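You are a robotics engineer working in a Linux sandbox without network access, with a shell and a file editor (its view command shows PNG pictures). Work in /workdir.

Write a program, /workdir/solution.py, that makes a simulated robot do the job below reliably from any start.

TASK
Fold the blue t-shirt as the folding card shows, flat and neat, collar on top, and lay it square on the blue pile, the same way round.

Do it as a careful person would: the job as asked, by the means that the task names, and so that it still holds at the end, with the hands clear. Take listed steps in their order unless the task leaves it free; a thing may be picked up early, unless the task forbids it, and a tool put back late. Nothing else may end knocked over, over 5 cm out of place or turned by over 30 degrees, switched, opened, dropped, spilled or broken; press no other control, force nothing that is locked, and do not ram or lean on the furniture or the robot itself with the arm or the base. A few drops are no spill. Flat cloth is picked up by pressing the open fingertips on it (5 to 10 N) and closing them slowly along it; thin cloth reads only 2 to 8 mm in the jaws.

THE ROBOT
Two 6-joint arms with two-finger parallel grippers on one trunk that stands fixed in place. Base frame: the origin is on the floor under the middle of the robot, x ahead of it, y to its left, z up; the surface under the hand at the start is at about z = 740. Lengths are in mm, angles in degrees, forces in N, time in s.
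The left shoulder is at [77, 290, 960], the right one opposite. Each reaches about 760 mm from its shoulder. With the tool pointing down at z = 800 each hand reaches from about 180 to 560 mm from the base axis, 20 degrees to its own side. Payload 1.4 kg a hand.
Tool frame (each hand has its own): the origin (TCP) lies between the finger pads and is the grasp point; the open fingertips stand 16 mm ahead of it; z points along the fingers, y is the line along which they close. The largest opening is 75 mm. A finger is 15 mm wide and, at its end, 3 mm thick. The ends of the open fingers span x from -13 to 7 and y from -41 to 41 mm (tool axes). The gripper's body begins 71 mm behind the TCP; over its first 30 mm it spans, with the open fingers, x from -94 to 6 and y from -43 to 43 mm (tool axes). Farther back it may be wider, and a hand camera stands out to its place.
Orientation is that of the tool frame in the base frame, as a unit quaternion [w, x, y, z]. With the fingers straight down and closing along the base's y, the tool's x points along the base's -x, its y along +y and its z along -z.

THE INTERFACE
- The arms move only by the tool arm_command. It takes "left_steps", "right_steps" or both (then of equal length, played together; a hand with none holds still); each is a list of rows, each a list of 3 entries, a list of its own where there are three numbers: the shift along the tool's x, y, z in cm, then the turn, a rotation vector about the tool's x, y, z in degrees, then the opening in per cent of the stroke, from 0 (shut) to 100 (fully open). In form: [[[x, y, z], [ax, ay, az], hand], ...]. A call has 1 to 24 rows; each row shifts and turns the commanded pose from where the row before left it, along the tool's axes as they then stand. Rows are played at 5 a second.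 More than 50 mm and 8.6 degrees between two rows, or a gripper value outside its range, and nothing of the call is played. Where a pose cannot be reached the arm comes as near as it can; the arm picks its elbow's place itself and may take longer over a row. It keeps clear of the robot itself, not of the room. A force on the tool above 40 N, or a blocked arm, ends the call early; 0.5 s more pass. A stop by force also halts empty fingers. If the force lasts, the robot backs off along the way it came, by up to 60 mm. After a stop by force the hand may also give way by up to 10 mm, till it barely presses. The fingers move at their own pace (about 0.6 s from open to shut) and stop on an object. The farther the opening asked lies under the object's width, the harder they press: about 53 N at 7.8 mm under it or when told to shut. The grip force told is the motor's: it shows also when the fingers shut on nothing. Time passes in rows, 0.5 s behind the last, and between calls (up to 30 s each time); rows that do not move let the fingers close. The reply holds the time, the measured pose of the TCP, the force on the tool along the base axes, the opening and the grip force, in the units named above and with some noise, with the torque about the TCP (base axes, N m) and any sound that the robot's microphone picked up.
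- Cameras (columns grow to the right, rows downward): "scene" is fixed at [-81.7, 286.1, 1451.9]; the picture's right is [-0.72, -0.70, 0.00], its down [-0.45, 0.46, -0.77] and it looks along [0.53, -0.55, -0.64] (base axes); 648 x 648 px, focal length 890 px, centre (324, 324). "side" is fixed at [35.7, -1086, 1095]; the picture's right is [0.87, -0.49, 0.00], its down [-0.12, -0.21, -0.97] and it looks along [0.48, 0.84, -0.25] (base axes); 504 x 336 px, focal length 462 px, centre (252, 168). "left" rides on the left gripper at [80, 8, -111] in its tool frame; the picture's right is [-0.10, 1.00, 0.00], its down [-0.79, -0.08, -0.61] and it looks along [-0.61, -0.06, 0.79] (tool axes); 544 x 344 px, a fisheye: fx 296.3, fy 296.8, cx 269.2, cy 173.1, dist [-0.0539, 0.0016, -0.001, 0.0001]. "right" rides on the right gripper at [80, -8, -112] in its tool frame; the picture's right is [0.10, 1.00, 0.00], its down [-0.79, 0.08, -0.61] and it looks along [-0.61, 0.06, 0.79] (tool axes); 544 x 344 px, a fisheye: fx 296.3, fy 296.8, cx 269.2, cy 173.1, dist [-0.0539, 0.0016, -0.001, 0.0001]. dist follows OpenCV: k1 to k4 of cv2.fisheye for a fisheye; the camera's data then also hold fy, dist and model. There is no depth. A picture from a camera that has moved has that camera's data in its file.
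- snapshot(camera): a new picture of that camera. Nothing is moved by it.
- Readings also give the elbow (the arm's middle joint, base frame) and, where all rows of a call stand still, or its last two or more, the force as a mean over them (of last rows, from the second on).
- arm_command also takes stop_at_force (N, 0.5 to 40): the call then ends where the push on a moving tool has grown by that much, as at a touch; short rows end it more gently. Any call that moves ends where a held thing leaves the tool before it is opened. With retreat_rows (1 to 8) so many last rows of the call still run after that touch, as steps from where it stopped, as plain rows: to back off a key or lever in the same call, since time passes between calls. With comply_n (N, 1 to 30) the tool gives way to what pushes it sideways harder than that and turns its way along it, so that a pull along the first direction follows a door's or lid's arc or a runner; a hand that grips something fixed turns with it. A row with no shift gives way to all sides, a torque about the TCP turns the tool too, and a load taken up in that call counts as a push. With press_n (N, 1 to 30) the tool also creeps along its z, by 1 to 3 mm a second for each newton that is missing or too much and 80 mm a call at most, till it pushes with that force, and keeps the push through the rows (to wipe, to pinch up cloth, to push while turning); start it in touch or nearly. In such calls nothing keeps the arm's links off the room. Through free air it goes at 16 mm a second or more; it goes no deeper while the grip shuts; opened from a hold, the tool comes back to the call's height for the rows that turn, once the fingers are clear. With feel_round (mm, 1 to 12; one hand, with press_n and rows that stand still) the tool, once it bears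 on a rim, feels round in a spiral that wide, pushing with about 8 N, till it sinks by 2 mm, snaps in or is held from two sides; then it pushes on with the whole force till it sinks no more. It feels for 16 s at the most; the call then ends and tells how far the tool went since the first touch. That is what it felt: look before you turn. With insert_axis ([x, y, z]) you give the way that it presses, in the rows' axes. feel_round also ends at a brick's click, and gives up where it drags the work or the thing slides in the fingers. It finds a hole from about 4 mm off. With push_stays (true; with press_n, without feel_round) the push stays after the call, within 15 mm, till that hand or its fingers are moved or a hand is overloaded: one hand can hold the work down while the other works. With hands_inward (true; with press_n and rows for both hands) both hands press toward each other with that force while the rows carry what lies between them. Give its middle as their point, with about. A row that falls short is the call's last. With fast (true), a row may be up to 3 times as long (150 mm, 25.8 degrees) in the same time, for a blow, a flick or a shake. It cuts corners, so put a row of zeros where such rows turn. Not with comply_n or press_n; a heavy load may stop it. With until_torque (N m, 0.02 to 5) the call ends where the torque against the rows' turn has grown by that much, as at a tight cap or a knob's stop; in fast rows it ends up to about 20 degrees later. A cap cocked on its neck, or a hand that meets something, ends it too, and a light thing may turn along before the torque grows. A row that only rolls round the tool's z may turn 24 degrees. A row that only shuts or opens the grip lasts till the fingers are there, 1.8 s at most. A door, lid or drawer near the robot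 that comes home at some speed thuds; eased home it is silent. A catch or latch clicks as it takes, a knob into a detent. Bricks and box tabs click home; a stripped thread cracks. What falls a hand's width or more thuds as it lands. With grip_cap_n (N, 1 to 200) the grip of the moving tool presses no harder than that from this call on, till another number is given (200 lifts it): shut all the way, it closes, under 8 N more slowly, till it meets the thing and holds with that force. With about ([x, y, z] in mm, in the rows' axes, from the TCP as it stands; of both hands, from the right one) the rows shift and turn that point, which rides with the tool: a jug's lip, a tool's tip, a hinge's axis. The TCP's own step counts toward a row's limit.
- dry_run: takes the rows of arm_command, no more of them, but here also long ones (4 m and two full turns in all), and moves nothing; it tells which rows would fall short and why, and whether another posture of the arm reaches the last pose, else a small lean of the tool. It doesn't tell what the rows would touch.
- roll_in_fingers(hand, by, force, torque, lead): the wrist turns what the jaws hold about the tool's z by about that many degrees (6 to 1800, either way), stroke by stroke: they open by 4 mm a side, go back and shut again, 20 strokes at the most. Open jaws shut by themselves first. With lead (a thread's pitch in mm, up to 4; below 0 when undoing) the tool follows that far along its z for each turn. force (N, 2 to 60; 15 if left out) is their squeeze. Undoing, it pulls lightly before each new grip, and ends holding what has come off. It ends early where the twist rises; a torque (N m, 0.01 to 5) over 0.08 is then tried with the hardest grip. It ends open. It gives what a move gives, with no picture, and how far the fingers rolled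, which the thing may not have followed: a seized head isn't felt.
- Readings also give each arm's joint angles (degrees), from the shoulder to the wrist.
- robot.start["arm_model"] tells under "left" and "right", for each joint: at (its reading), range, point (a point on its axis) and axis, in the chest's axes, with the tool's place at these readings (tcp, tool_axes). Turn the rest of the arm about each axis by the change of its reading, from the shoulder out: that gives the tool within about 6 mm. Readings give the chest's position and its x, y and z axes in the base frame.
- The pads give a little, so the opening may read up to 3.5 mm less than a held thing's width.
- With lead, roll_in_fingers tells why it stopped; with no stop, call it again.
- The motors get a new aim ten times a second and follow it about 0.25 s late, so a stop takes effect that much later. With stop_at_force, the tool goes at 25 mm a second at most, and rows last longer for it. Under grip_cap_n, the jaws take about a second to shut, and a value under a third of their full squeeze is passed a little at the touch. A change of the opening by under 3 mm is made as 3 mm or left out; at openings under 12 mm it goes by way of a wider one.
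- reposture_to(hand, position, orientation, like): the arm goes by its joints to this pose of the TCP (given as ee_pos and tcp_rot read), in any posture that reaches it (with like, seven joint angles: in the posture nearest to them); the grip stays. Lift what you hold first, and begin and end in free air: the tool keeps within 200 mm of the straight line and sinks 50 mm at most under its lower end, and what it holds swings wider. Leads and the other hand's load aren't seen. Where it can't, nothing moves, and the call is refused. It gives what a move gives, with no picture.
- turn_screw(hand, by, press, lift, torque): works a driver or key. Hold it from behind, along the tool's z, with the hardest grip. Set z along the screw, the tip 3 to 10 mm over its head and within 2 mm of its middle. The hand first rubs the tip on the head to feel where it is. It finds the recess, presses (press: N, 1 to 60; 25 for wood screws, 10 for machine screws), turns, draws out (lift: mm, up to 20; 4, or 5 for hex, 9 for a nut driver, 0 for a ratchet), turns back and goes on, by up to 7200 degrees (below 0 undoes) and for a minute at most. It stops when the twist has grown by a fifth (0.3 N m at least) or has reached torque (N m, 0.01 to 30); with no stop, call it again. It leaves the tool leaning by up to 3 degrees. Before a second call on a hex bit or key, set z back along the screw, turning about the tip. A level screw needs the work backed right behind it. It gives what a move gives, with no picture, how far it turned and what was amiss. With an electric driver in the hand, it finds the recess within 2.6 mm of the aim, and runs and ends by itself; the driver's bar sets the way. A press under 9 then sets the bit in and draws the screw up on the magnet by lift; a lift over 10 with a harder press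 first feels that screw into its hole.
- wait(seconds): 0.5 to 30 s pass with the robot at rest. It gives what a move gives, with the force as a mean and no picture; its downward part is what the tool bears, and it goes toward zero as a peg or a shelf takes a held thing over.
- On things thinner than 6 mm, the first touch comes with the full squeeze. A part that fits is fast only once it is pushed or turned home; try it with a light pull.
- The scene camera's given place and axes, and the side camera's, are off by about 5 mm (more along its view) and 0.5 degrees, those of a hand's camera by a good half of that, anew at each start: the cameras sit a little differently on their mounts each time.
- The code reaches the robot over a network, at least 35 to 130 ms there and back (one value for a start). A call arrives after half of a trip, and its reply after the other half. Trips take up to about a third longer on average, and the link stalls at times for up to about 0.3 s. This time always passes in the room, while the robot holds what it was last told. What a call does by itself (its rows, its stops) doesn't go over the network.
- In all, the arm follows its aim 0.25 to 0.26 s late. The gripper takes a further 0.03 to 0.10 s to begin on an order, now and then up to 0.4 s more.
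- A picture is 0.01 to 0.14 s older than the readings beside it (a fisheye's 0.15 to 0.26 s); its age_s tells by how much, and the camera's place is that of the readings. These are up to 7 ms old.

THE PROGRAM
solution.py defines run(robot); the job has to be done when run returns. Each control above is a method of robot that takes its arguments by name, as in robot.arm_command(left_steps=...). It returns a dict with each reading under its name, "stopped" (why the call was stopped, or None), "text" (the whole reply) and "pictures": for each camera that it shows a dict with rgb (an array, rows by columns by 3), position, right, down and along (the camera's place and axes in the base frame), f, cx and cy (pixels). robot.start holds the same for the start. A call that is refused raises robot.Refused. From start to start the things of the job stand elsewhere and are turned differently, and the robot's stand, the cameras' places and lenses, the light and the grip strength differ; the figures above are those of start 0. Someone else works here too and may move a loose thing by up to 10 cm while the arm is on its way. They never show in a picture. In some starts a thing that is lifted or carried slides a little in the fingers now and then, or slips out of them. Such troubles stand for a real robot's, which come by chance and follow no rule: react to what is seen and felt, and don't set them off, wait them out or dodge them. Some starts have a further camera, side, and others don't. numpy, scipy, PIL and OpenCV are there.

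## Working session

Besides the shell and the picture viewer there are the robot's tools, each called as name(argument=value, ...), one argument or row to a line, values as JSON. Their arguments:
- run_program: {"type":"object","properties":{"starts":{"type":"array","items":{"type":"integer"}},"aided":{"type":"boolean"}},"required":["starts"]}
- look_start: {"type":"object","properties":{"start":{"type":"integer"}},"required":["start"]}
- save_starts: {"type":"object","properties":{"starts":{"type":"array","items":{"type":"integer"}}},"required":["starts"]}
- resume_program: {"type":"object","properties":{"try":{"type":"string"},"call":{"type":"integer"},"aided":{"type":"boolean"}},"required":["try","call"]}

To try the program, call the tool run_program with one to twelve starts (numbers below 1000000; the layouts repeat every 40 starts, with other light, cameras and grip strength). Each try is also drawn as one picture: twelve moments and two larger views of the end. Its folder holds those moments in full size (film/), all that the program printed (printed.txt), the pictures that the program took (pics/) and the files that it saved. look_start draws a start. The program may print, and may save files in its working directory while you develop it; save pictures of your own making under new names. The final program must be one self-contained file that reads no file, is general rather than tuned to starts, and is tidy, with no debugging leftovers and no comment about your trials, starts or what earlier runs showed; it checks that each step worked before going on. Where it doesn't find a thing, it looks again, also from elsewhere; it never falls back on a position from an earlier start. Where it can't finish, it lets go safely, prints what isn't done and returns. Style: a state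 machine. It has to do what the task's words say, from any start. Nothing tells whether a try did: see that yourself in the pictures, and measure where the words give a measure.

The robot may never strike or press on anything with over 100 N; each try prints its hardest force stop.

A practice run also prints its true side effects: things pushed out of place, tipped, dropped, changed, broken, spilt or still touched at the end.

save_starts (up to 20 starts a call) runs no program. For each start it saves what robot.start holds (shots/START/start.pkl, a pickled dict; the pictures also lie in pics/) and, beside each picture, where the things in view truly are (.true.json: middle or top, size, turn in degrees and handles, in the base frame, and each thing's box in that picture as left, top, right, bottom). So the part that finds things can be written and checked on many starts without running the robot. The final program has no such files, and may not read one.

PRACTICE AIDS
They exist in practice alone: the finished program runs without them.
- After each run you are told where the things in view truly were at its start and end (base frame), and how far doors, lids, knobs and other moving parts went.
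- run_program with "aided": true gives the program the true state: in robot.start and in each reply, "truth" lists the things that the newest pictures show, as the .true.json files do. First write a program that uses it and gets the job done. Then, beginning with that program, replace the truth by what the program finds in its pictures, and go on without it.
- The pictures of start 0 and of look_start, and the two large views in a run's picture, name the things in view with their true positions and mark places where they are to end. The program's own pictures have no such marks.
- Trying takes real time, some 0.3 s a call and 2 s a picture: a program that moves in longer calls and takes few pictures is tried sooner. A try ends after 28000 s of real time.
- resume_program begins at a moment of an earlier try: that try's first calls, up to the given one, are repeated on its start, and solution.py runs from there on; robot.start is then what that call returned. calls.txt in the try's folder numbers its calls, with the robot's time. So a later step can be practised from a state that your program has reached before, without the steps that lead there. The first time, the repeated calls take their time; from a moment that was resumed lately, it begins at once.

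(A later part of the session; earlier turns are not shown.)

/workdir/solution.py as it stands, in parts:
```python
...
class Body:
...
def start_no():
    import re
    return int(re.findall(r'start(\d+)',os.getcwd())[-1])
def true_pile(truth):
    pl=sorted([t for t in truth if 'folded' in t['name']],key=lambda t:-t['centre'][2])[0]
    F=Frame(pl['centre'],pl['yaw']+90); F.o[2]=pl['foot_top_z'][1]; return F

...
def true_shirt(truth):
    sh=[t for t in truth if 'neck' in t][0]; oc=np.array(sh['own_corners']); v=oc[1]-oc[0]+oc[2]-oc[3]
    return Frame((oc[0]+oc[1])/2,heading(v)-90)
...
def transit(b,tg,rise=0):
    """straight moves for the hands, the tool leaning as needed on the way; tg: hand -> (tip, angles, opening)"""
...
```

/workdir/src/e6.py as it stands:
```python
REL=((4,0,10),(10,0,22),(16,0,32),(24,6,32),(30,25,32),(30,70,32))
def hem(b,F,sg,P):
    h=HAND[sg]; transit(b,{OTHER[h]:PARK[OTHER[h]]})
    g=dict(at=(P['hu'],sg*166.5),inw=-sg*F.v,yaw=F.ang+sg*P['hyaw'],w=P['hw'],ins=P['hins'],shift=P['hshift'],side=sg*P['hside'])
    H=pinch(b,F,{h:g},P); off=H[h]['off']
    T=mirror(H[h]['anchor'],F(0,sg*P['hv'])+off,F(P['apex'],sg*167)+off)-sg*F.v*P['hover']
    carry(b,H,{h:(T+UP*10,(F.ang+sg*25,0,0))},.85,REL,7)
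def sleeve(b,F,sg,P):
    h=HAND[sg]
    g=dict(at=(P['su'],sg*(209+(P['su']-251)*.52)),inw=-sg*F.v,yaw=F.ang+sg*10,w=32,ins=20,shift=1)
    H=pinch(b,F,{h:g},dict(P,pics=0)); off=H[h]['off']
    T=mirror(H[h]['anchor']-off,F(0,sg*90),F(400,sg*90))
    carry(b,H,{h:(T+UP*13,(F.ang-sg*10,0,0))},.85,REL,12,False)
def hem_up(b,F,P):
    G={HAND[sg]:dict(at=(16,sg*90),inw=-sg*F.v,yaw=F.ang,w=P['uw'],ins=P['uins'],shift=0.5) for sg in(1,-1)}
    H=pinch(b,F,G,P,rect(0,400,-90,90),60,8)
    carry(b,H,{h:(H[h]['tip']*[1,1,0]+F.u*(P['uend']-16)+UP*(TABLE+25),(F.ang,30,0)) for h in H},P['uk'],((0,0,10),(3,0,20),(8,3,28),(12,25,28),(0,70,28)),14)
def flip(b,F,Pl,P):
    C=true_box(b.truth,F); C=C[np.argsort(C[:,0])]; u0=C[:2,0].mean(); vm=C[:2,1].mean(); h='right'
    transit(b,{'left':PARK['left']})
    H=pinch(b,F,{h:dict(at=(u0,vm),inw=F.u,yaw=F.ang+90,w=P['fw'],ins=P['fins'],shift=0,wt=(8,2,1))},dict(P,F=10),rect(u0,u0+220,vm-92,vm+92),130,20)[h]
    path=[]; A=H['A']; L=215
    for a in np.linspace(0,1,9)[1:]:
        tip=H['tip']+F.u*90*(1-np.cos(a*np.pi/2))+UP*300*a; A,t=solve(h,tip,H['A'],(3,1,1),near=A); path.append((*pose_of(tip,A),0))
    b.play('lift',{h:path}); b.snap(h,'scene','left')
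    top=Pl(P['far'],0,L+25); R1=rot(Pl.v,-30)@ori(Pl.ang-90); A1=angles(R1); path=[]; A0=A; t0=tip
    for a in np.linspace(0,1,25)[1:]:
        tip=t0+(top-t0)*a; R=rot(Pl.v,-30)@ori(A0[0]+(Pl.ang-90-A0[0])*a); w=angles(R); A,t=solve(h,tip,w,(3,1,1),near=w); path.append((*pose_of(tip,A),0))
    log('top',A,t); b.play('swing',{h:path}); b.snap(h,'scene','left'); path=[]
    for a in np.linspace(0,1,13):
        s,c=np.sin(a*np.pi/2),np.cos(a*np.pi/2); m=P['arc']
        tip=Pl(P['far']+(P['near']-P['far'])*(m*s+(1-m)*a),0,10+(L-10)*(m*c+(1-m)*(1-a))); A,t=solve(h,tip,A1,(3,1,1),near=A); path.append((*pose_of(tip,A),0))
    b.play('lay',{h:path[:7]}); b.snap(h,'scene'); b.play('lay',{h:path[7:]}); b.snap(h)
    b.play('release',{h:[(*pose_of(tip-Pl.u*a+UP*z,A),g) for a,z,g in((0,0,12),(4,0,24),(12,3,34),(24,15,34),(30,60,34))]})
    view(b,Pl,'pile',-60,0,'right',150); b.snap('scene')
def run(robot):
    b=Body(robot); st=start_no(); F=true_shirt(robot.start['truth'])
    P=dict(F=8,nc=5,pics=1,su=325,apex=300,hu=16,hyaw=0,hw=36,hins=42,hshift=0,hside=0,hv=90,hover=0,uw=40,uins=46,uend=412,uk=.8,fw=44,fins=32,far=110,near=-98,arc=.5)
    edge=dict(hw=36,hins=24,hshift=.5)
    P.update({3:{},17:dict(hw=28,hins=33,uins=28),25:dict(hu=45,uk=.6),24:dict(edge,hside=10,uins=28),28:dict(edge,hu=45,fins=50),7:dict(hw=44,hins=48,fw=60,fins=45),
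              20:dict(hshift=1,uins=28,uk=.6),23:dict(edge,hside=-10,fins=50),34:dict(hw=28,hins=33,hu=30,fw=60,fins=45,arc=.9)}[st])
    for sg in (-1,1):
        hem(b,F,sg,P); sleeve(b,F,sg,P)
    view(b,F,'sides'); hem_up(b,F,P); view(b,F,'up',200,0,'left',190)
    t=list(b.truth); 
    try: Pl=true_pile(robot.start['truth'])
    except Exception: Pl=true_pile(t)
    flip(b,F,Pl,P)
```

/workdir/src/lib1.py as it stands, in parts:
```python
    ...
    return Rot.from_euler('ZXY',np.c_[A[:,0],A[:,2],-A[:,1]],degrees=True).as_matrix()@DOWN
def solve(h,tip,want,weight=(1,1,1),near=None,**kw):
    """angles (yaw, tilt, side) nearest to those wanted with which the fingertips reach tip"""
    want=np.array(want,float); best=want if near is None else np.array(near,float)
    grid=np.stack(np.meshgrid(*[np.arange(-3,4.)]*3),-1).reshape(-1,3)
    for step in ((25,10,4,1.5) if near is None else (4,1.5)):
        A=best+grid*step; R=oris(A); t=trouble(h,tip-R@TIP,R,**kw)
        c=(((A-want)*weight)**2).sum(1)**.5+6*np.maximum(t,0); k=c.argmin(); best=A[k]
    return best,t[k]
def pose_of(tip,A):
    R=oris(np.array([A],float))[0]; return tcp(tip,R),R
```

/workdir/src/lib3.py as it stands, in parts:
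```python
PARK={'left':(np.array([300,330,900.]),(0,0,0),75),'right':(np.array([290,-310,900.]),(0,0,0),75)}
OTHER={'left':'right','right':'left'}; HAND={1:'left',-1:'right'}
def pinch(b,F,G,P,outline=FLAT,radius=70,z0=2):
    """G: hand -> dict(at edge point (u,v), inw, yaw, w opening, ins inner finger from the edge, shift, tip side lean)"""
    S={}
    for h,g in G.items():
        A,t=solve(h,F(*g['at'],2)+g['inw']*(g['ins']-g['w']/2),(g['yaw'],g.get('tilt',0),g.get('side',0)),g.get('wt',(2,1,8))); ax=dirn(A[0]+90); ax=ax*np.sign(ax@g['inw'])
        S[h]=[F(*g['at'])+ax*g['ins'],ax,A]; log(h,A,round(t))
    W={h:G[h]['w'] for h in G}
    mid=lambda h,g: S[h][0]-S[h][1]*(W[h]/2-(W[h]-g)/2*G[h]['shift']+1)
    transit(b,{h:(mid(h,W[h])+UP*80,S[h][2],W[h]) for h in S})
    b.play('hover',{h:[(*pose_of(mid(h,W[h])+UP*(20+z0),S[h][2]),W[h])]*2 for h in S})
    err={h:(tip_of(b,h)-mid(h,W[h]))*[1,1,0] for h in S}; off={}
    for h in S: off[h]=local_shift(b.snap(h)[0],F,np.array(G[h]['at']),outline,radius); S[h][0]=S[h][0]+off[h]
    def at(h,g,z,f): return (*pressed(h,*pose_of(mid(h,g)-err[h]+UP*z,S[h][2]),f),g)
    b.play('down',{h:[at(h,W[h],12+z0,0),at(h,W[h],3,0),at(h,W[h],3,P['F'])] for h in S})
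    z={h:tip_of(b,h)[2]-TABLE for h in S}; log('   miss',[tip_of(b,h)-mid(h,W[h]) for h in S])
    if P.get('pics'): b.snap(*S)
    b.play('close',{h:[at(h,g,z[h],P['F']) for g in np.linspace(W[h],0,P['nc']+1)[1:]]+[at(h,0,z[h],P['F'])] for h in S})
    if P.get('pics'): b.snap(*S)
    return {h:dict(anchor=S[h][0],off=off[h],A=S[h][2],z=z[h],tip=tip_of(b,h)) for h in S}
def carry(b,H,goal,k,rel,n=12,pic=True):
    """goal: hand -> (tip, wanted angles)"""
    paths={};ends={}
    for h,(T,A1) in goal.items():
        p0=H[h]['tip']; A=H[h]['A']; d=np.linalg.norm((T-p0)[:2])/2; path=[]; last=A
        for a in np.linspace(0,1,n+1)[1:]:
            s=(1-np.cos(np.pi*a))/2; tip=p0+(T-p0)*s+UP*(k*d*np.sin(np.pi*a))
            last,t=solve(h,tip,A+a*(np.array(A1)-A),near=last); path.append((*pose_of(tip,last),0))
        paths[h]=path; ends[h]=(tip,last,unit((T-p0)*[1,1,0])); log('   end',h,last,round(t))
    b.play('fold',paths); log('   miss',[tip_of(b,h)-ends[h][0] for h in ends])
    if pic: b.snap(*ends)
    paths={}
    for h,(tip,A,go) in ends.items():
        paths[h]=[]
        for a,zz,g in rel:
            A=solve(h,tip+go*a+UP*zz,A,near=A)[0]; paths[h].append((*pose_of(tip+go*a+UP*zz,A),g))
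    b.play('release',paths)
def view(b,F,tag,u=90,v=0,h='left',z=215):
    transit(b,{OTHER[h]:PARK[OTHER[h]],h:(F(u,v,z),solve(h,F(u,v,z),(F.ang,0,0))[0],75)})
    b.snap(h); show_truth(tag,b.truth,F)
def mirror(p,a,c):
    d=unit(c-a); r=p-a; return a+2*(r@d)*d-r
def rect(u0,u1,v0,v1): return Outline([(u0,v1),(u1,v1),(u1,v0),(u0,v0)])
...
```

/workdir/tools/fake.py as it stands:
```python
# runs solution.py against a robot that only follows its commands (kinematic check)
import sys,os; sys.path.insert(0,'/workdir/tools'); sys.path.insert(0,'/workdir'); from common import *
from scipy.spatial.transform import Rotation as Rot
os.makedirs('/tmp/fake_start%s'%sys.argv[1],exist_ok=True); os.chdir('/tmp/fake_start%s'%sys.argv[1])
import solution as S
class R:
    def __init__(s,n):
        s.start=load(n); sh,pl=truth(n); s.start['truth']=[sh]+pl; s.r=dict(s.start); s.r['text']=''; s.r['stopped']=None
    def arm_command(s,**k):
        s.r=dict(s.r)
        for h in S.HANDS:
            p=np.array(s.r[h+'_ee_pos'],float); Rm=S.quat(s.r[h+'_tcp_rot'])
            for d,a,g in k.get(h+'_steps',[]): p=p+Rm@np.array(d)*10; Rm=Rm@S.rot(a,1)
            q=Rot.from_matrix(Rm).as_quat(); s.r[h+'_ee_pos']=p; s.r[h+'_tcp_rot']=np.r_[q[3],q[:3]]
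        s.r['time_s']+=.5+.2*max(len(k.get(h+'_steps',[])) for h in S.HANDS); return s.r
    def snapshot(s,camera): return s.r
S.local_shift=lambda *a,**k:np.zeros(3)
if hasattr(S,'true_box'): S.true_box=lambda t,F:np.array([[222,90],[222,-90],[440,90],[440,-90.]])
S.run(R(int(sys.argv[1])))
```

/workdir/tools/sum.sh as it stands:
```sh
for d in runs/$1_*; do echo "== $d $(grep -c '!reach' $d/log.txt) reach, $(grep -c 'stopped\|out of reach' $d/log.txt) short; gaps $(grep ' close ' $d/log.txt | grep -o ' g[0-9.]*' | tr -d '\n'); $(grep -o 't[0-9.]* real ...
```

View /workdir/v/a.png

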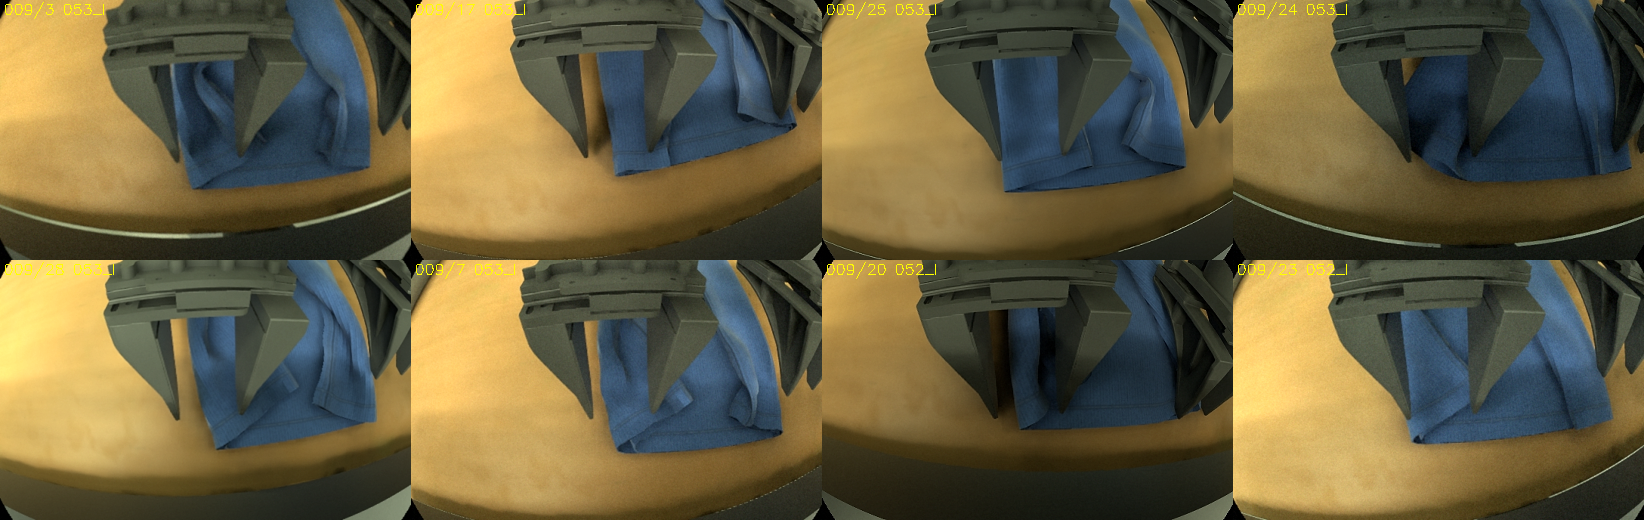

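View /workdir/runs/009_start24/film.png

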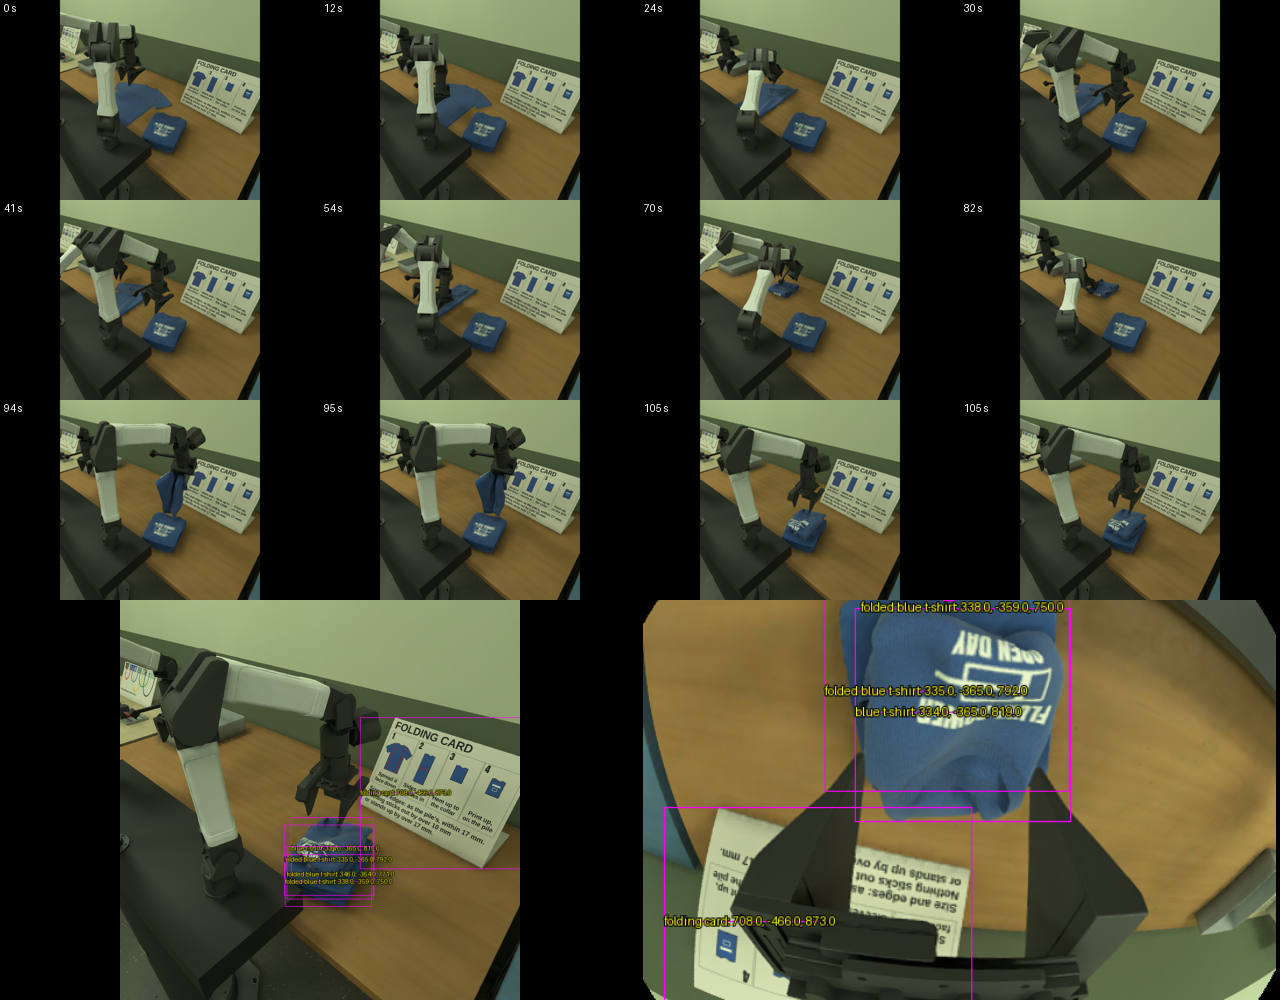

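```bash
cd /workdir; python3 tools/rows.py v/a.png 260 009_start3:l4f+009_start17:l4f+009_start25:l4f+009_start28:l4f 009_start24:l-6f,l-5f,l-4f,l-3f 009_start24:r-7f,r-6f,r-5f,l-2f  009_start24:r-4f,r-3f,r-2f,r-1f; ls runs/009_start24/pics/*.png | xargs -n1 basename | tr '\n' ' '; grep -A100 '^sides' runs/009_start24/log.txt | grep -v 'miss\|transit' | cut -c1-175
```

```text
000_left.png 000_right.png 000_scene.png 000_side.png 004_right.png 007_right.png 009_right.png 011_right.png 016_right.png 027_left.png 029_left.png 031_left.png 034_left.png 039_left.png 046_left.png 050_left.png 051_right.png 053_left.png 054_right.png 056_left.png 058_right.png 060_left.png 061_right.png 065_left.png 070_right.png 073_right.png 075_right.png 077_right.png 078_scene.png 079_left.png 083_right.png 084_scene.png 085_left.png 087_right.png 088_scene.png 090_right.png 094_right.png 095_scene.png sides own [[-6, -40, 9], [33, 133, 13], [352, -45, 20], [318, 60, 21]] neck [425, -11, 3] corners [[-9, -81], [440, -66], [416, 90], [33, 133]] top 769.0
left [  4.4 -28.    0. ] -1
right [  4.4 -23.5   0. ] -2
#40 hover t55.2 real506 | l [222 84 784] e[ 2 -0 3] r[ 0 -1 -0] F[-1 -0 1] g40.0 | r [233 -81 785] e[ 2 -0 4] r[-0 -1 1] F[-1 1 2] g40.0 
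   local [ -1.   14.  -12.9] 125
   local [-7.6  3.   5.6] 215
#43 down t56.7 real528 | l [218 97 762] e[-11 -2 25] r[-1 4 1] F[-1 1 12] g40.0 | r [227 -77 765] e[-7 0 27] r[-0 3 -0] F[ 1 -2 12] g39.8 
#46 close t58.9 real553 | l [219 90 762] e[-10 0 20] r[-1 4 1] F[-2 3 8] g3.4 | r [226 -67 764] e[-6 0 18] r[ 1 3 -1] F[-2 -4 9] g2.7 
   end left [ 4.4 29.5 -0.5] -23
   end right [ 5.9 32.   2.5] 0
#49 fold t63.1 real607 | l [594 115 786] e[-4 -3 8] r[-1 1 -0] F[ 0 -0 2] g3.4 | r [602 -37 782] e[-5 1 4] r[0 1 0] F[-6 -3 1] g2.7 
#52 release t70.0 real705 | l [599 115 836] e[ 0 -4 -12] r[-1 0 -0] F[ 2 -2 -1] g28.3 | r [614 -34 847] e[ 8 5 -0] r[ 1 -1 0] F[5 3 0] g27.7 
up own [[395, -28, 24], [425, 111, 31], [352, -46, 12], [329, 64, 20]] neck [427, -15, 3] corners [[286, -68], [456, -62], [475, 117], [288, 97]] top 794.0
right [ 94.4   3.  -15.5] -4
#57 hover t80.0 real733 | r [492 31 796] e[-1 -5 1] r[-0 1 -1] F[-3 -4 -0] g43.6 
   local [ 6.2 34.4  7.5] 144
   !reach right [487.7  66.3 784.9] [ 46.3  83.4  13.8  69.2  -8.  -49.4] 516.3
   !reach right [489.4  68.1 756.8] [ 46.3  86.6  13.8  66.   -8.  -49.4] 516.3000000000001
   !reach right [475.7  60.4 732.6] [ 46.3  86.3  19.1  64.7  -6.5 -49. ] 515.7496499978375
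   !reach right [462.   52.7 708.5] [ 46.3  90.5  15.8  67.6  -4.9 -48.8] 516.2214226945197
#59 down t81.6 real756 | r [484 67 752] e[22 15 44] r[ 3 -6 1] F[ 0 2 10] g43.6 
   !reach right [461.9  52.6 703.1] [ 46.3  91.1  15.8  67.   -4.9 -48.8] 516.2213417057887
   !reach right [461.9  52.6 703.1] [ 46.3  91.1  15.8  67.   -4.9 -48.8] 516.2213417057889
   !reach right [461.9  52.6 703.1] [ 46.3  91.1  15.8  67.   -4.9 -48.8] 516.2213417057889
   !reach right [461.9  52.6 703.1] [ 46.3  91.1  15.8  67.   -4.9 -48.8] 516.2213417057889
   !reach right [461.9  52.6 703.1] [ 46.3  91.1  15.8  67.   -4.9 -48.8] 516.2213417057889
   !reach right [461.9  52.6 703.1] [ 46.3  91.1  15.8  67.   -4.9 -48.8] 516.2213417057889
#61 close t83.9 real809 | r [496 74 765] e[34 21 62] r[ 4 -9 0] F[-1 0 12] g8.5 
   RESYNC
#63 lift t86.3 real863 | r [580 75 940] e[ 0 -1 -118] r[-6 14 -1] F[ 3 2 -1] g8.3 
   RESYNC
top [-71.   0.  30.] -64.19709306385863
#67 swing t90.8 real914 | r [ 533 -77 1072] e[ 8 -1 13] r[-0 -5 1] F[5 2 1] g8.1 
#68 swing t94.5 real947 | r [ 435 -339 1055] e[ 4 -7 -1] r[-0 -4 2] F[ 3 -2 1] g7.9 
#72 lay t97.0 real971 | r [ 327 -374 943] e[14 -1 -7] r[ 2 -3 -0] F[ 3 -2 1] g7.9 
#75 lay t99.3 real1001 | r [ 271 -390 828] e[32 10 1] r[ 4 -9 -0] F[-4 2 6] g7.9 
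#77 release t101.3 real1028 | r [ 234 -407 872] e[ 24 3 -15] r[ 2 -6 -0] F[ 1 1 -1] g33.5 
pile own [[150, 32, -42], [78, -42, 6], [-3, 57, 15], [-40, -32, 21]] neck [71, -1, 10] corners [[-99, -42], [126, -77], [158, 40], [-73, 73]] top 851.0
```

View /workdir/v/a.png

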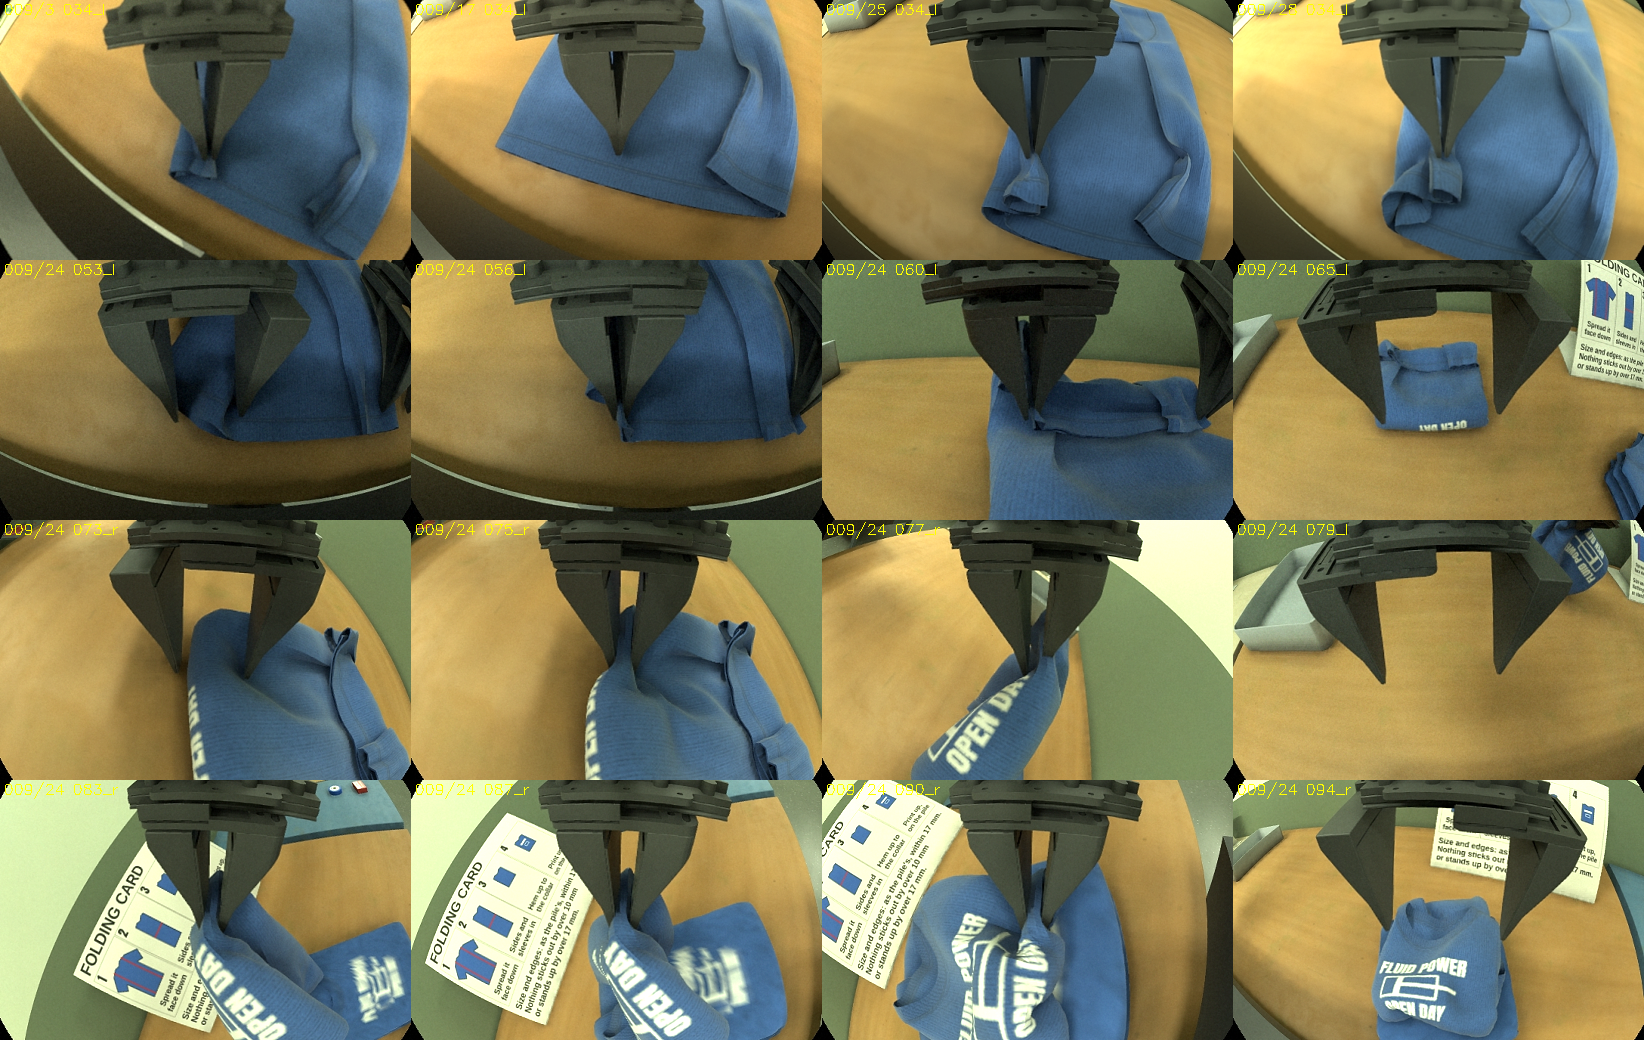

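```bash
cd /workdir; python3 - <<'E'
s=open('src/lib1.py').read()
s=s.replace("""    return best,t[k]
def pose_of""","""    if near is not None and t[k]>6 and again:
        for _ in range(3):
            best,tk=solve(h,tip,want,weight,best,again=False,**kw)
            if tk<=6: break
        return best,tk
    return best,t[k]
def pose_of""").replace("near=None,**kw):","near=None,again=True,**kw):")
open('src/lib1.py','w').write(s)
s=open('src/lib3.py').read()
s=s.replace("""S[h][0]=S[h][0]+off[h]
""","""S[h][0]=S[h][0]+off[h]; S[h][2]=solve(h,mid(h,W[h])-UP*10,S[h][2],G[h].get('wt',(2,1,8)),S[h][2])[0]
""")
s=s.replace("def carry(b,H,goal,k,rel,n=12,pic=True):","def carry(b,H,goal,k,rel,n=12,pic=True,wt=(1,1,1)):").replace("A+a*(np.array(A1)-A),near=last)","A+a*(np.array(A1)-A),wt,near=last)").replace("A,near=A)[0]; paths","A,wt,near=A)[0]; paths")
open('src/lib3.py','w').write(s)
s=open('src/e6.py').read()
a=s.index('def hem('); c=s.index('def flip'); d=s.index('def run')
new='''def sleeve(b,F,sg,P):
    h=HAND[sg]; transit(b,{OTHER[h]:PARK[OTHER[h]]})
    g=dict(at=(P['su'],sg*(209+(P['su']-251)*.52)),inw=-sg*F.v,yaw=F.ang+sg*10,w=P['sw'],ins=P['sins'],shift=1)
    H=pinch(b,F,{h:g},dict(P,pics=0)); off=H[h]['off']
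    T=mirror(H[h]['anchor']-off,F(0,sg*P['v0']),F(400,sg*P['v1']))
    carry(b,H,{h:(T+UP*13,(F.ang-sg*10,0,0))},P['sk'],REL,12,False)
def hem_up(b,F,P):
    if P['one']:
        transit(b,{'left':PARK['left']}); G={'right':dict(at=(0,0),inw=F.u,yaw=F.ang+90,w=P['uw'],ins=P['uins'],shift=P['ushift'])}
    else: G={HAND[sg]:dict(at=(0,sg*P['uv']),inw=F.u,yaw=F.ang-sg*90,tilt=24,w=P['uw'],ins=P['uins'],shift=P['ushift'],wt=(4,3,8)) for sg in(1,-1)}
    H=pinch(b,F,G,P,rect(0,400,-87,87),70,8)
    goal={}
    for h in H:
        sg=1 if h=='left' else -1; v=0 if P['one'] else sg*P['uv']
        goal[h]=(F(P['uend']-P['uins'],v,25),(F.ang-sg*90,0 if P['one'] else 26,sg*15))
    carry(b,H,goal,P['uk'],((3,0,10),(9,2,20),(16,5,28),(24,12,28),(22,35,28),(0,70,28)),16,wt=(2,3,1))
'''
run='''def run(robot):
    b=Body(robot); st=start_no(); F=true_shirt(robot.start['truth'])
    P=dict(F=8,nc=5,pics=1,su=325,sw=34,sins=24,v0=90,v1=90,sk=.85,one=0,uv=66,ushift=.5,uw=36,uins=41,uend=425,uk=.85,fw=44,fins=32,far=110,near=-98,arc=.5)
    edge=dict(uw=40,uins=28)
    P.update({3:{},17:dict(edge,su=290),25:dict(sk=.6,uk=.6),24:dict(edge,v0=75,fins=50),28:dict(su=270,fw=60,fins=45),7:dict(one=1,su=290,sins=40),
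              20:dict(edge,sk=.6,su=290,uk=1),23:dict(one=1,v0=75,su=305),34:dict(sk=1,arc=.9,uk=1)}[st])
    for sg in (-1,1): sleeve(b,F,sg,P)
    view(b,F,'sides'); hem_up(b,F,P); view(b,F,'up',200,0,'left',190)
    flip(b,F,true_pile(robot.start['truth']),P)
'''
open('src/e7.py','w').write(s[:a]+new+s[c:d]+run)
E
cat src/lib[0123].py src/e7.py > solution.py; for s in 3 7 20; do python3 tools/fake.py $s | grep -v "miss\|''" | grep  'end\|^left\|^right\|reach\|top'| cut -c1-110 ; done
```

```text
right [-9.  0.  0.] -4
   end right [ 9.  23.5 13.5] 0
left [11.  0.  0.] -21
   end left [-9.  16.  -6.5] -2
sides own [[0, -167, 3], [0, 167, 3], [345, 251, 3], [346, -252, 4]] neck [435, 0, 3] corners [[0, -167], [346
left [-91.5  23.5  -4. ] 1
right [91.  24.   2.5] 1
   end left [-88.5  26.5  15.5] -57
   end right [ 91.   25.5 -15. ] -20
up own [[0, -167, 3], [0, 167, 3], [345, 251, 3], [346, -252, 4]] neck [435, 0, 3] corners [[0, -167], [346, -
right [91.   0.  -3.5] 0
top [-109.    0.   30.] -63.01619638967715
pile own [[-248, 160, -60], [-361, 473, -60], [-66, 671, -60], [107, 199, -59]] neck [104, 465, -60] corners [
right [-13.4   0.    0. ] -25
   end right [ 5.1 17.5 12. ] -1
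left [6.6 0.  0. ] -15
   end left [-13.4  10.5  -3.5] -1
sides own [[0, -166, 3], [0, 166, 3], [346, 253, 4], [346, -252, 4]] neck [435, 0, 3] corners [[346, -252], [3
right [86.6  0.   0. ] -16
   end right [ 90.1   3.  -40.5] 0
up own [[0, -166, 3], [0, 166, 3], [346, 253, 4], [346, -252, 4]] neck [435, 0, 3] corners [[346, -252], [346,
right [86.6  2.5 -9.5] -2
top [-87.   0.  30.] -74.86471991264503
pile own [[-103, 273, -60], [-66, 603, -60], [287, 651, -59], [232, 149, -59]] neck [348, 390, -60] corners [[
right [-4.  0.  0.] -22
   end right [16.  14.5  5. ] 0
left [16.  0.  0.] -51
   end left [-3.5  8.5 -5. ] 0
sides own [[0, -166, 3], [0, 166, 3], [347, 253, 4], [347, -251, 4]] neck [435, 1, 3] corners [[0, -166], [347
left [-98.  29. -15.] 1
right [94.5 28.5  8.5] 0
   end left [-84.5  26.   15. ] -51
   end right [ 96.   25.5 -15.5] -9
up own [[0, -166, 3], [0, 166, 3], [347, 253, 4], [347, -251, 4]] neck [435, 1, 3] corners [[0, -166], [347, -
right [96.  0.  0.] -12
top [-102.    0.   30.] -36.244134133428645
pile own [[-231, 271, -60], [-334, 587, -60], [-31, 777, -59], [125, 297, -59]] neck [130, 564, -60] corners [
```

run_program(
  starts=[3,17,25,24,28,7,20,23,34],
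  aided=true,
)

```text
start 3: the program ran to its end; ended at 86 s after 60 calls; force stops 0; side effects: none; picture: runs/010_start3/film.png
truly, at the start (base frame, mm): blue t-shirt middle [425.0, 40.0, 742.0], its own corners (two of the hem, then the upper outer ends) [[196.0, -131.0, 742.0], [191.0, 202.0, 742.0], [534.0, 293.0, 742.0], [544.0, -210.0, 743.0]], the middle of its top edge [628.0, 43.0, 742.0], 100% lying open; folded blue t-shirt middle [378.0, -363.0, 792.0], turned -109.0 degrees; folded blue t-shirt middle [386.0, -370.0, 771.0], turned -107.0 degrees; folded blue t-shirt middle [382.0, -361.0, 750.0], turned -110.0 degrees
truly, at the end (base frame, mm): blue t-shirt middle [380.0, -341.0, 822.0], its own corners (two of the hem, then the upper outer ends) [[485.0, -291.0, 777.0], [442.0, -419.0, 811.0], [420.0, -323.0, 832.0], [386.0, -385.0, 825.0]], the middle of its top edge [471.0, -398.0, 804.0], 24% lying open; folded blue t-shirt middle [378.0, -363.0, 792.0], turned -109.0 degrees; folded blue t-shirt middle [386.0, -370.0, 771.0], turned -107.0 degrees; folded blue t-shirt middle [382.0, -361.0, 750.0], turned -110.0 degrees; folding card middle [697.0, -448.0, 873.0], turned -82.0 degrees

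start 17: the program ran to its end; ended at 81 s after 60 calls; force stops 1, the hardest at 40 N; side effects: none; picture: runs/010_start17/film.png
truly, at the start (base frame, mm): blue t-shirt middle [438.0, 39.0, 742.0], its own corners (two of the hem, then the upper outer ends) [[205.0, -126.0, 742.0], [208.0, 207.0, 742.0], [555.0, 290.0, 743.0], [550.0, -215.0, 743.0]], the middle of its top edge [641.0, 37.0, 742.0], 100% lying open; folded blue t-shirt middle [318.0, -428.0, 792.0], turned -90.0 degrees; folded blue t-shirt middle [331.0, -429.0, 771.0], turned -89.0 degrees; folded blue t-shirt middle [322.0, -426.0, 750.0], turned -92.0 degrees
truly, at the end (base frame, mm): blue t-shirt middle [324.0, -409.0, 821.0], its own corners (two of the hem, then the upper outer ends) [[413.0, -330.0, 801.0], [345.0, -450.0, 804.0], [305.0, -408.0, 807.0], [350.0, -431.0, 832.0]], the middle of its top edge [434.0, -449.0, 801.0], 25% lying open; folded blue t-shirt middle [318.0, -428.0, 792.0], turned -90.0 degrees; folded blue t-shirt middle [331.0, -429.0, 771.0], turned -89.0 degrees; folded blue t-shirt middle [322.0, -426.0, 750.0], turned -92.0 degrees; folding card middle [636.0, -526.0, 873.0], turned -73.0 degrees

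start 25: the program ran to its end; ended at 79 s after 60 calls; force stops 0; side effects: none; picture: runs/010_start25/film.png
truly, at the start (base frame, mm): blue t-shirt middle [444.0, 54.0, 742.0], its own corners (two of the hem, then the upper outer ends) [[211.0, -110.0, 742.0], [215.0, 223.0, 742.0], [559.0, 304.0, 741.0], [556.0, -200.0, 743.0]], the middle of its top edge [647.0, 52.0, 742.0], 100% lying open; folded blue t-shirt middle [330.0, -392.0, 792.0], turned -86.0 degrees; folded blue t-shirt middle [343.0, -389.0, 771.0], turned -85.0 degrees; folded blue t-shirt middle [337.0, -386.0, 750.0], turned -87.0 degrees
truly, at the end (base frame, mm): blue t-shirt middle [311.0, -367.0, 820.0], its own corners (two of the hem, then the upper outer ends) [[384.0, -289.0, 809.0], [398.0, -411.0, 815.0], [330.0, -309.0, 826.0], [325.0, -381.0, 821.0]], the middle of its top edge [425.0, -372.0, 815.0], 23% lying open; folded blue t-shirt middle [330.0, -392.0, 792.0], turned -86.0 degrees; folded blue t-shirt middle [343.0, -389.0, 771.0], turned -85.0 degrees; folded blue t-shirt middle [337.0, -386.0, 750.0], turned -87.0 degrees

start 24: the program ran to its end; ended at 81 s after 60 calls; force stops 0; side effects: none; picture: runs/010_start24/film.png
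truly, at the start (base frame, mm): blue t-shirt middle [433.0, 17.0, 742.0], its own corners (two of the hem, then the upper outer ends) [[215.0, -166.0, 742.0], [190.0, 166.0, 742.0], [528.0, 278.0, 743.0], [567.0, -226.0, 743.0]], the middle of its top edge [635.0, 33.0, 742.0], 100% lying open; folded blue t-shirt middle [335.0, -365.0, 792.0], turned -71.0 degrees; folded blue t-shirt middle [346.0, -364.0, 771.0], turned -70.0 degrees; folded blue t-shirt middle [338.0, -359.0, 750.0], turned -72.0 degrees
truly, at the end (base frame, mm): blue t-shirt middle [436.0, 20.0, 748.0], its own corners (two of the hem, then the upper outer ends) [[214.0, -41.0, 747.0], [259.0, 140.0, 745.0], [556.0, -46.0, 762.0], [532.0, 76.0, 758.0]], the middle of its top edge [634.0, 32.0, 742.0], 48% lying open; folded blue t-shirt middle [335.0, -365.0, 792.0], turned -71.0 degrees; folded blue t-shirt middle [346.0, -364.0, 771.0], turned -70.0 degrees; folded blue t-shirt middle [338.0, -359.0, 750.0], turned -72.0 degrees

start 28: the program ran to its end; ended at 79 s after 60 calls; force stops 0; side effects: none; picture: runs/010_start28/film.png
truly, at the start (base frame, mm): blue t-shirt middle [426.0, 15.0, 742.0], its own corners (two of the hem, then the upper outer ends) [[203.0, -163.0, 742.0], [187.0, 170.0, 742.0], [528.0, 273.0, 743.0], [553.0, -231.0, 743.0]], the middle of its top edge [629.0, 25.0, 742.0], 100% lying open; folded blue t-shirt middle [316.0, -370.0, 792.0], turned -100.0 degrees; folded blue t-shirt middle [325.0, -380.0, 771.0], turned -98.0 degrees; folded blue t-shirt middle [320.0, -374.0, 750.0], turned -101.0 degrees
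truly, at the end (base frame, mm): blue t-shirt middle [320.0, -336.0, 817.0], its own corners (two of the hem, then the upper outer ends) [[426.0, -340.0, 804.0], [326.0, -400.0, 804.0], [333.0, -340.0, 823.0], [366.0, -259.0, 741.0]], the middle of its top edge [425.0, -368.0, 804.0], 26% lying open; folded blue t-shirt middle [316.0, -370.0, 792.0], turned -99.0 degrees; folded blue t-shirt middle [325.0, -380.0, 771.0], turned -98.0 degrees; folded blue t-shirt middle [320.0, -374.0, 750.0], turned -101.0 degrees; folding card middle [611.0, -513.0, 873.0], turned -92.0 degrees

start 7: the program ran to its end; ended at 79 s after 57 calls; force stops 0; side effects: none; picture: runs/010_start7/film.png
truly, at the start (base frame, mm): blue t-shirt middle [447.0, 48.0, 742.0], its own corners (two of the hem, then the upper outer ends) [[206.0, -104.0, 742.0], [226.0, 228.0, 742.0], [576.0, 294.0, 743.0], [547.0, -210.0, 743.0]], the middle of its top edge [650.0, 37.0, 742.0], 100% lying open; folded blue t-shirt middle [323.0, -371.0, 792.0], turned -87.0 degrees; folded blue t-shirt middle [336.0, -370.0, 771.0], turned -86.0 degrees; folded blue t-shirt middle [330.0, -367.0, 750.0], turned -89.0 degrees
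truly, at the end (base frame, mm): blue t-shirt middle [327.0, -327.0, 813.0], its own corners (two of the hem, then the upper outer ends) [[434.0, -288.0, 785.0], [386.0, -424.0, 820.0], [349.0, -305.0, 817.0], [387.0, -247.0, 741.0]], the middle of its top edge [418.0, -322.0, 806.0], 25% lying open; folded blue t-shirt middle [323.0, -371.0, 792.0], turned -87.0 degrees; folded blue t-shirt middle [336.0, -370.0, 771.0], turned -86.0 degrees; folded blue t-shirt middle [330.0, -367.0, 750.0], turned -89.0 degrees

start 20: the program ran to its end; ended at 76 s after 60 calls; force stops 0; side effects: none; picture: runs/010_start20/film.png
truly, at the start (base frame, mm): blue t-shirt middle [422.0, 16.0, 742.0], its own corners (two of the hem, then the upper outer ends) [[209.0, -175.0, 742.0], [174.0, 156.0, 742.0], [510.0, 279.0, 743.0], [563.0, -223.0, 743.0]], the middle of its top edge [624.0, 37.0, 742.0], 100% lying open; folded blue t-shirt middle [379.0, -488.0, 792.0], turned -102.0 degrees; folded blue t-shirt middle [388.0, -499.0, 771.0], turned -101.0 degrees; folded blue t-shirt middle [383.0, -491.0, 750.0], turned -104.0 degrees
truly, at the end (base frame, mm): blue t-shirt middle [405.0, -521.0, 810.0], its own corners (two of the hem, then the upper outer ends) [[501.0, -469.0, 795.0], [376.0, -467.0, 811.0], [427.0, -518.0, 820.0], [525.0, -461.0, 741.0]], the middle of its top edge [441.0, -576.0, 806.0], 32% lying open; folded blue t-shirt middle [378.0, -488.0, 792.0], turned -102.0 degrees; folded blue t-shirt middle [388.0, -499.0, 771.0], turned -101.0 degrees; folded blue t-shirt middle [383.0, -491.0, 750.0], turned -104.0 degrees; folding card middle [686.0, -494.0, 873.0], turned -86.0 degrees; grey tote middle [596.0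, 600.0, 777.0], turned 0.0 degrees

start 23: the program ran to its end; ended at 76 s after 57 calls; force stops 1, the hardest at 40 N; side effects: none; picture: runs/010_start23/film.png
truly, at the start (base frame, mm): blue t-shirt middle [435.0, 44.0, 742.0], its own corners (two of the hem, then the upper outer ends) [[188.0, -99.0, 742.0], [221.0, 233.0, 742.0], [574.0, 284.0, 743.0], [524.0, -218.0, 743.0]], the middle of its top edge [637.0, 24.0, 742.0], 100% lying open; folded blue t-shirt middle [300.0, -420.0, 792.0], turned -84.0 degrees; folded blue t-shirt middle [313.0, -416.0, 771.0], turned -83.0 degrees; folded blue t-shirt middle [306.0, -413.0, 750.0], turned -85.0 degrees
truly, at the end (base frame, mm): blue t-shirt middle [288.0, -406.0, 820.0], its own corners (two of the hem, then the upper outer ends) [[368.0, -366.0, 804.0], [349.0, -468.0, 806.0], [307.0, -347.0, 821.0], [340.0, -428.0, 814.0]], the middle of its top edge [406.0, -395.0, 811.0], 25% lying open; folded blue t-shirt middle [300.0, -420.0, 792.0], turned -84.0 degrees; folded blue t-shirt middle [313.0, -416.0, 771.0], turned -83.0 degrees; folded blue t-shirt middle [306.0, -413.0, 750.0], turned -85.0 degrees; folding card middle [630.0, -473.0, 873.0], turned -73.0 degrees

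start 34: the program ran to its end; ended at 82 s after 60 calls; force stops 0; side effects: none; picture: runs/010_start34/film.png
truly, at the start (base frame, mm): blue t-shirt middle [436.0, 66.0, 742.0], its own corners (two of the hem, then the upper outer ends) [[203.0, -99.0, 742.0], [206.0, 234.0, 742.0], [553.0, 317.0, 743.0], [549.0, -188.0, 743.0]], the middle of its top edge [639.0, 64.0, 742.0], 100% lying open; folded blue t-shirt middle [301.0, -439.0, 792.0], turned -93.0 degrees; folded blue t-shirt middle [311.0, -443.0, 771.0], turned -92.0 degrees; folded blue t-shirt middle [305.0, -439.0, 750.0], turned -94.0 degrees
truly, at the end (base frame, mm): blue t-shirt middle [394.0, -346.0, 789.0], its own corners (two of the hem, then the upper outer ends) [[344.0, -382.0, 825.0], [328.0, -394.0, 829.0], [486.0, -362.0, 761.0], [416.0, -271.0, 753.0]], the middle of its top edge [469.0, -235.0, 742.0], 27% lying open; folded blue t-shirt middle [301.0, -439.0, 792.0], turned -93.0 degrees; folded blue t-shirt middle [311.0, -443.0, 771.0], turned -92.0 degrees; folded blue t-shirt middle [305.0, -439.0, 750.0], turned -94.0 degrees; folding card middle [652.0, -481.0, 873.0], turned -79.0 degrees
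```

```bash
cd /workdir; bash tools/sum.sh 010 'stopped\|^sides\|^up ' 200 | sed 's/, /,/g'; S="3 17 25 24 28 7 20 23 34"; r(){ for s in $2; do printf "010_start$s:$1+"; done | sed 's/+$//'; }; python3 tools/rows.py v/a.png 250 $(r l2f "3 17 25 24 28") $(r l-3f "3 17 25 24 28") $(r r-1f "3 17 25 24 28") $(r l2f "7 20 23 34") $(r l-3f "7 20 23 34") $(r r-1f "7 20 23 34")
```

```text
== runs/010_start17 0 reach,2 short; gaps  g2.1 g2.1 g1.8 g2.3 g5.1; t80.4 real835
sides own [[2,-59,9],[52,157,3],[292,-4,38],[301,17,21]] neck [432,1,3] corners [[2,-94],[433,-69],[430,73],[52,157]] top 781.0
up own [[389,-49,38],[412,119,16],[285,-2,34],[291,18,19]] neck [423,-5,3] corners [[214,-86],[438,-60],[412,119],[220,90]] top 782.0
#39 down t57.5 real421 | r [416 84 765] e[14 21 47] r[ 4 -4 2] F[3 5 3] g43.9 stopped in row 3 (right hand): the force on the tool passed its limit at 40 N (the readings are from after the stop); the 
== runs/010_start20 0 reach,2 short; gaps  g2.4 g2.8 g0.0 g1.8 g3.8; t76.1 real772
sides own [[10,-68,7],[58,153,4],[341,-27,33],[322,44,19]] neck [431,-4,3] corners [[1,-82],[433,-75],[433,68],[58,153]] top 774.0
up own [[390,-186,18],[205,-174,3],[339,-35,32],[298,29,19]] neck [416,16,3] corners [[205,-174],[421,-179],[415,72],[213,23]] top 793.0
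== runs/010_start23 0 reach,2 short; gaps  g2.0 g1.7 g5.2 g6.4; t76.2 real770
sides own [[5,-58,9],[13,70,8],[310,-39,24],[335,17,22]] neck [430,-10,3] corners [[422,-88],[434,63],[3,81],[5,-93]] top 787.0
up own [[389,-15,9],[394,27,14],[316,-42,25],[332,19,20]] neck [426,-8,3] corners [[420,-86],[430,65],[211,80],[214,-83]] top 786.0
#36 down t55.2 real371 | r [421 66 762] e[16 12 43] r[ 2 -4 1] F[0 1 3] g44.1 stopped in row 3 (right hand): the force on the tool passed its limit at 40 N (the readings are from after the stop); the 
== runs/010_start24 0 reach,1 short; gaps  g2.2 g2.2 g0.0 g0.0 g0.0; t80.6 real322
sides own [[8,-42,8],[67,136,5],[349,-73,23],[334,51,19]] neck [433,-1,3] corners [[1,-81],[433,-69],[430,80],[67,136]] top 771.0
up own [[8,-42,8],[67,135,6],[349,-73,23],[334,51,19]] neck [433,-1,3] corners [[1,-81],[433,-69],[430,80],[67,135]] top 771.0
== runs/010_start25 0 reach,0 short; gaps  g2.1 g2.0 g6.4 g3.2 g6.0; t79.2 real835
sides own [[12,-88,8],[9,77,8],[335,-59,27],[332,17,23]] neck [437,-2,3] corners [[11,-102],[438,-74],[433,75],[6,95]] top 777.0
up own [[393,-78,38],[413,67,30],[331,-61,17],[324,16,21]] neck [426,-5,3] corners [[427,-78],[427,76],[229,87],[229,-87]] top 796.0
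== runs/010_start28 0 reach,1 short; gaps  g2.3 g2.3 g2.1 g2.3 g7.1; t78.4 real827
sides own [[20,-119,17],[54,152,4],[324,18,41],[325,-5,17]] neck [431,0,3] corners [[28,-136],[432,-72],[427,82],[54,152]] top 780.0
up own [[386,-74,48],[365,65,26],[317,18,37],[316,0,16]] neck [431,0,3] corners [[221,-83],[432,-72],[426,80],[216,95]] top 800.0
== runs/010_start3 0 reach,0 short; gaps  g2.2 g1.9 g3.7 g2.2 g9.0; t86.1 real866
sides own [[10,-58,8],[12,74,7],[340,-50,24],[337,40,26]] neck [435,-2,3] corners [[6,-90],[450,-57],[432,80],[4,91]] top 774.0
up own [[419,-48,28],[398,64,37],[334,-52,17],[332,40,19]] neck [429,-2,3] corners [[425,-77],[425,80],[233,92],[224,-84]] top 793.0
== runs/010_start34 0 reach,2 short; gaps  g1.9 g2.8 g0.0 g0.0 g2.4; t81.6 real771
sides own [[53,-141,6],[4,73,8],[324,-76,26],[359,32,21]] neck [436,-2,3] corners [[53,-141],[452,-56],[435,69],[7,103]] top 770.0
up own [[42,-124,13],[4,73,8],[325,-76,25],[360,32,20]] neck [436,-2,3] corners [[44,-127],[452,-56],[435,69],[7,103]] top 771.0
#57 release t78.3 real750 | r [ 208 -431 823] e[ 34 -0 -65] r[ 1 -2 1] F[-3 2 3] g34.3 stopped in row 4 (right hand): the arm was blocked (arm near the robot's body); the commanded pose is now the mea
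== runs/010_start7 0 reach,0 short; gaps  g3.0 g2.7 g2.9 g6.0; t78.8 real836
sides own [[12,-54,8],[16,66,8],[352,3,45],[350,-11,15]] neck [434,0,3] corners [[436,-72],[429,80],[3,77],[6,-90]] top 784.0
up own [[397,-72,17],[357,25,19],[352,7,24],[342,-7,11]] neck [425,1,3] corners [[427,-72],[420,82],[217,80],[229,-83]] top 793.0
```

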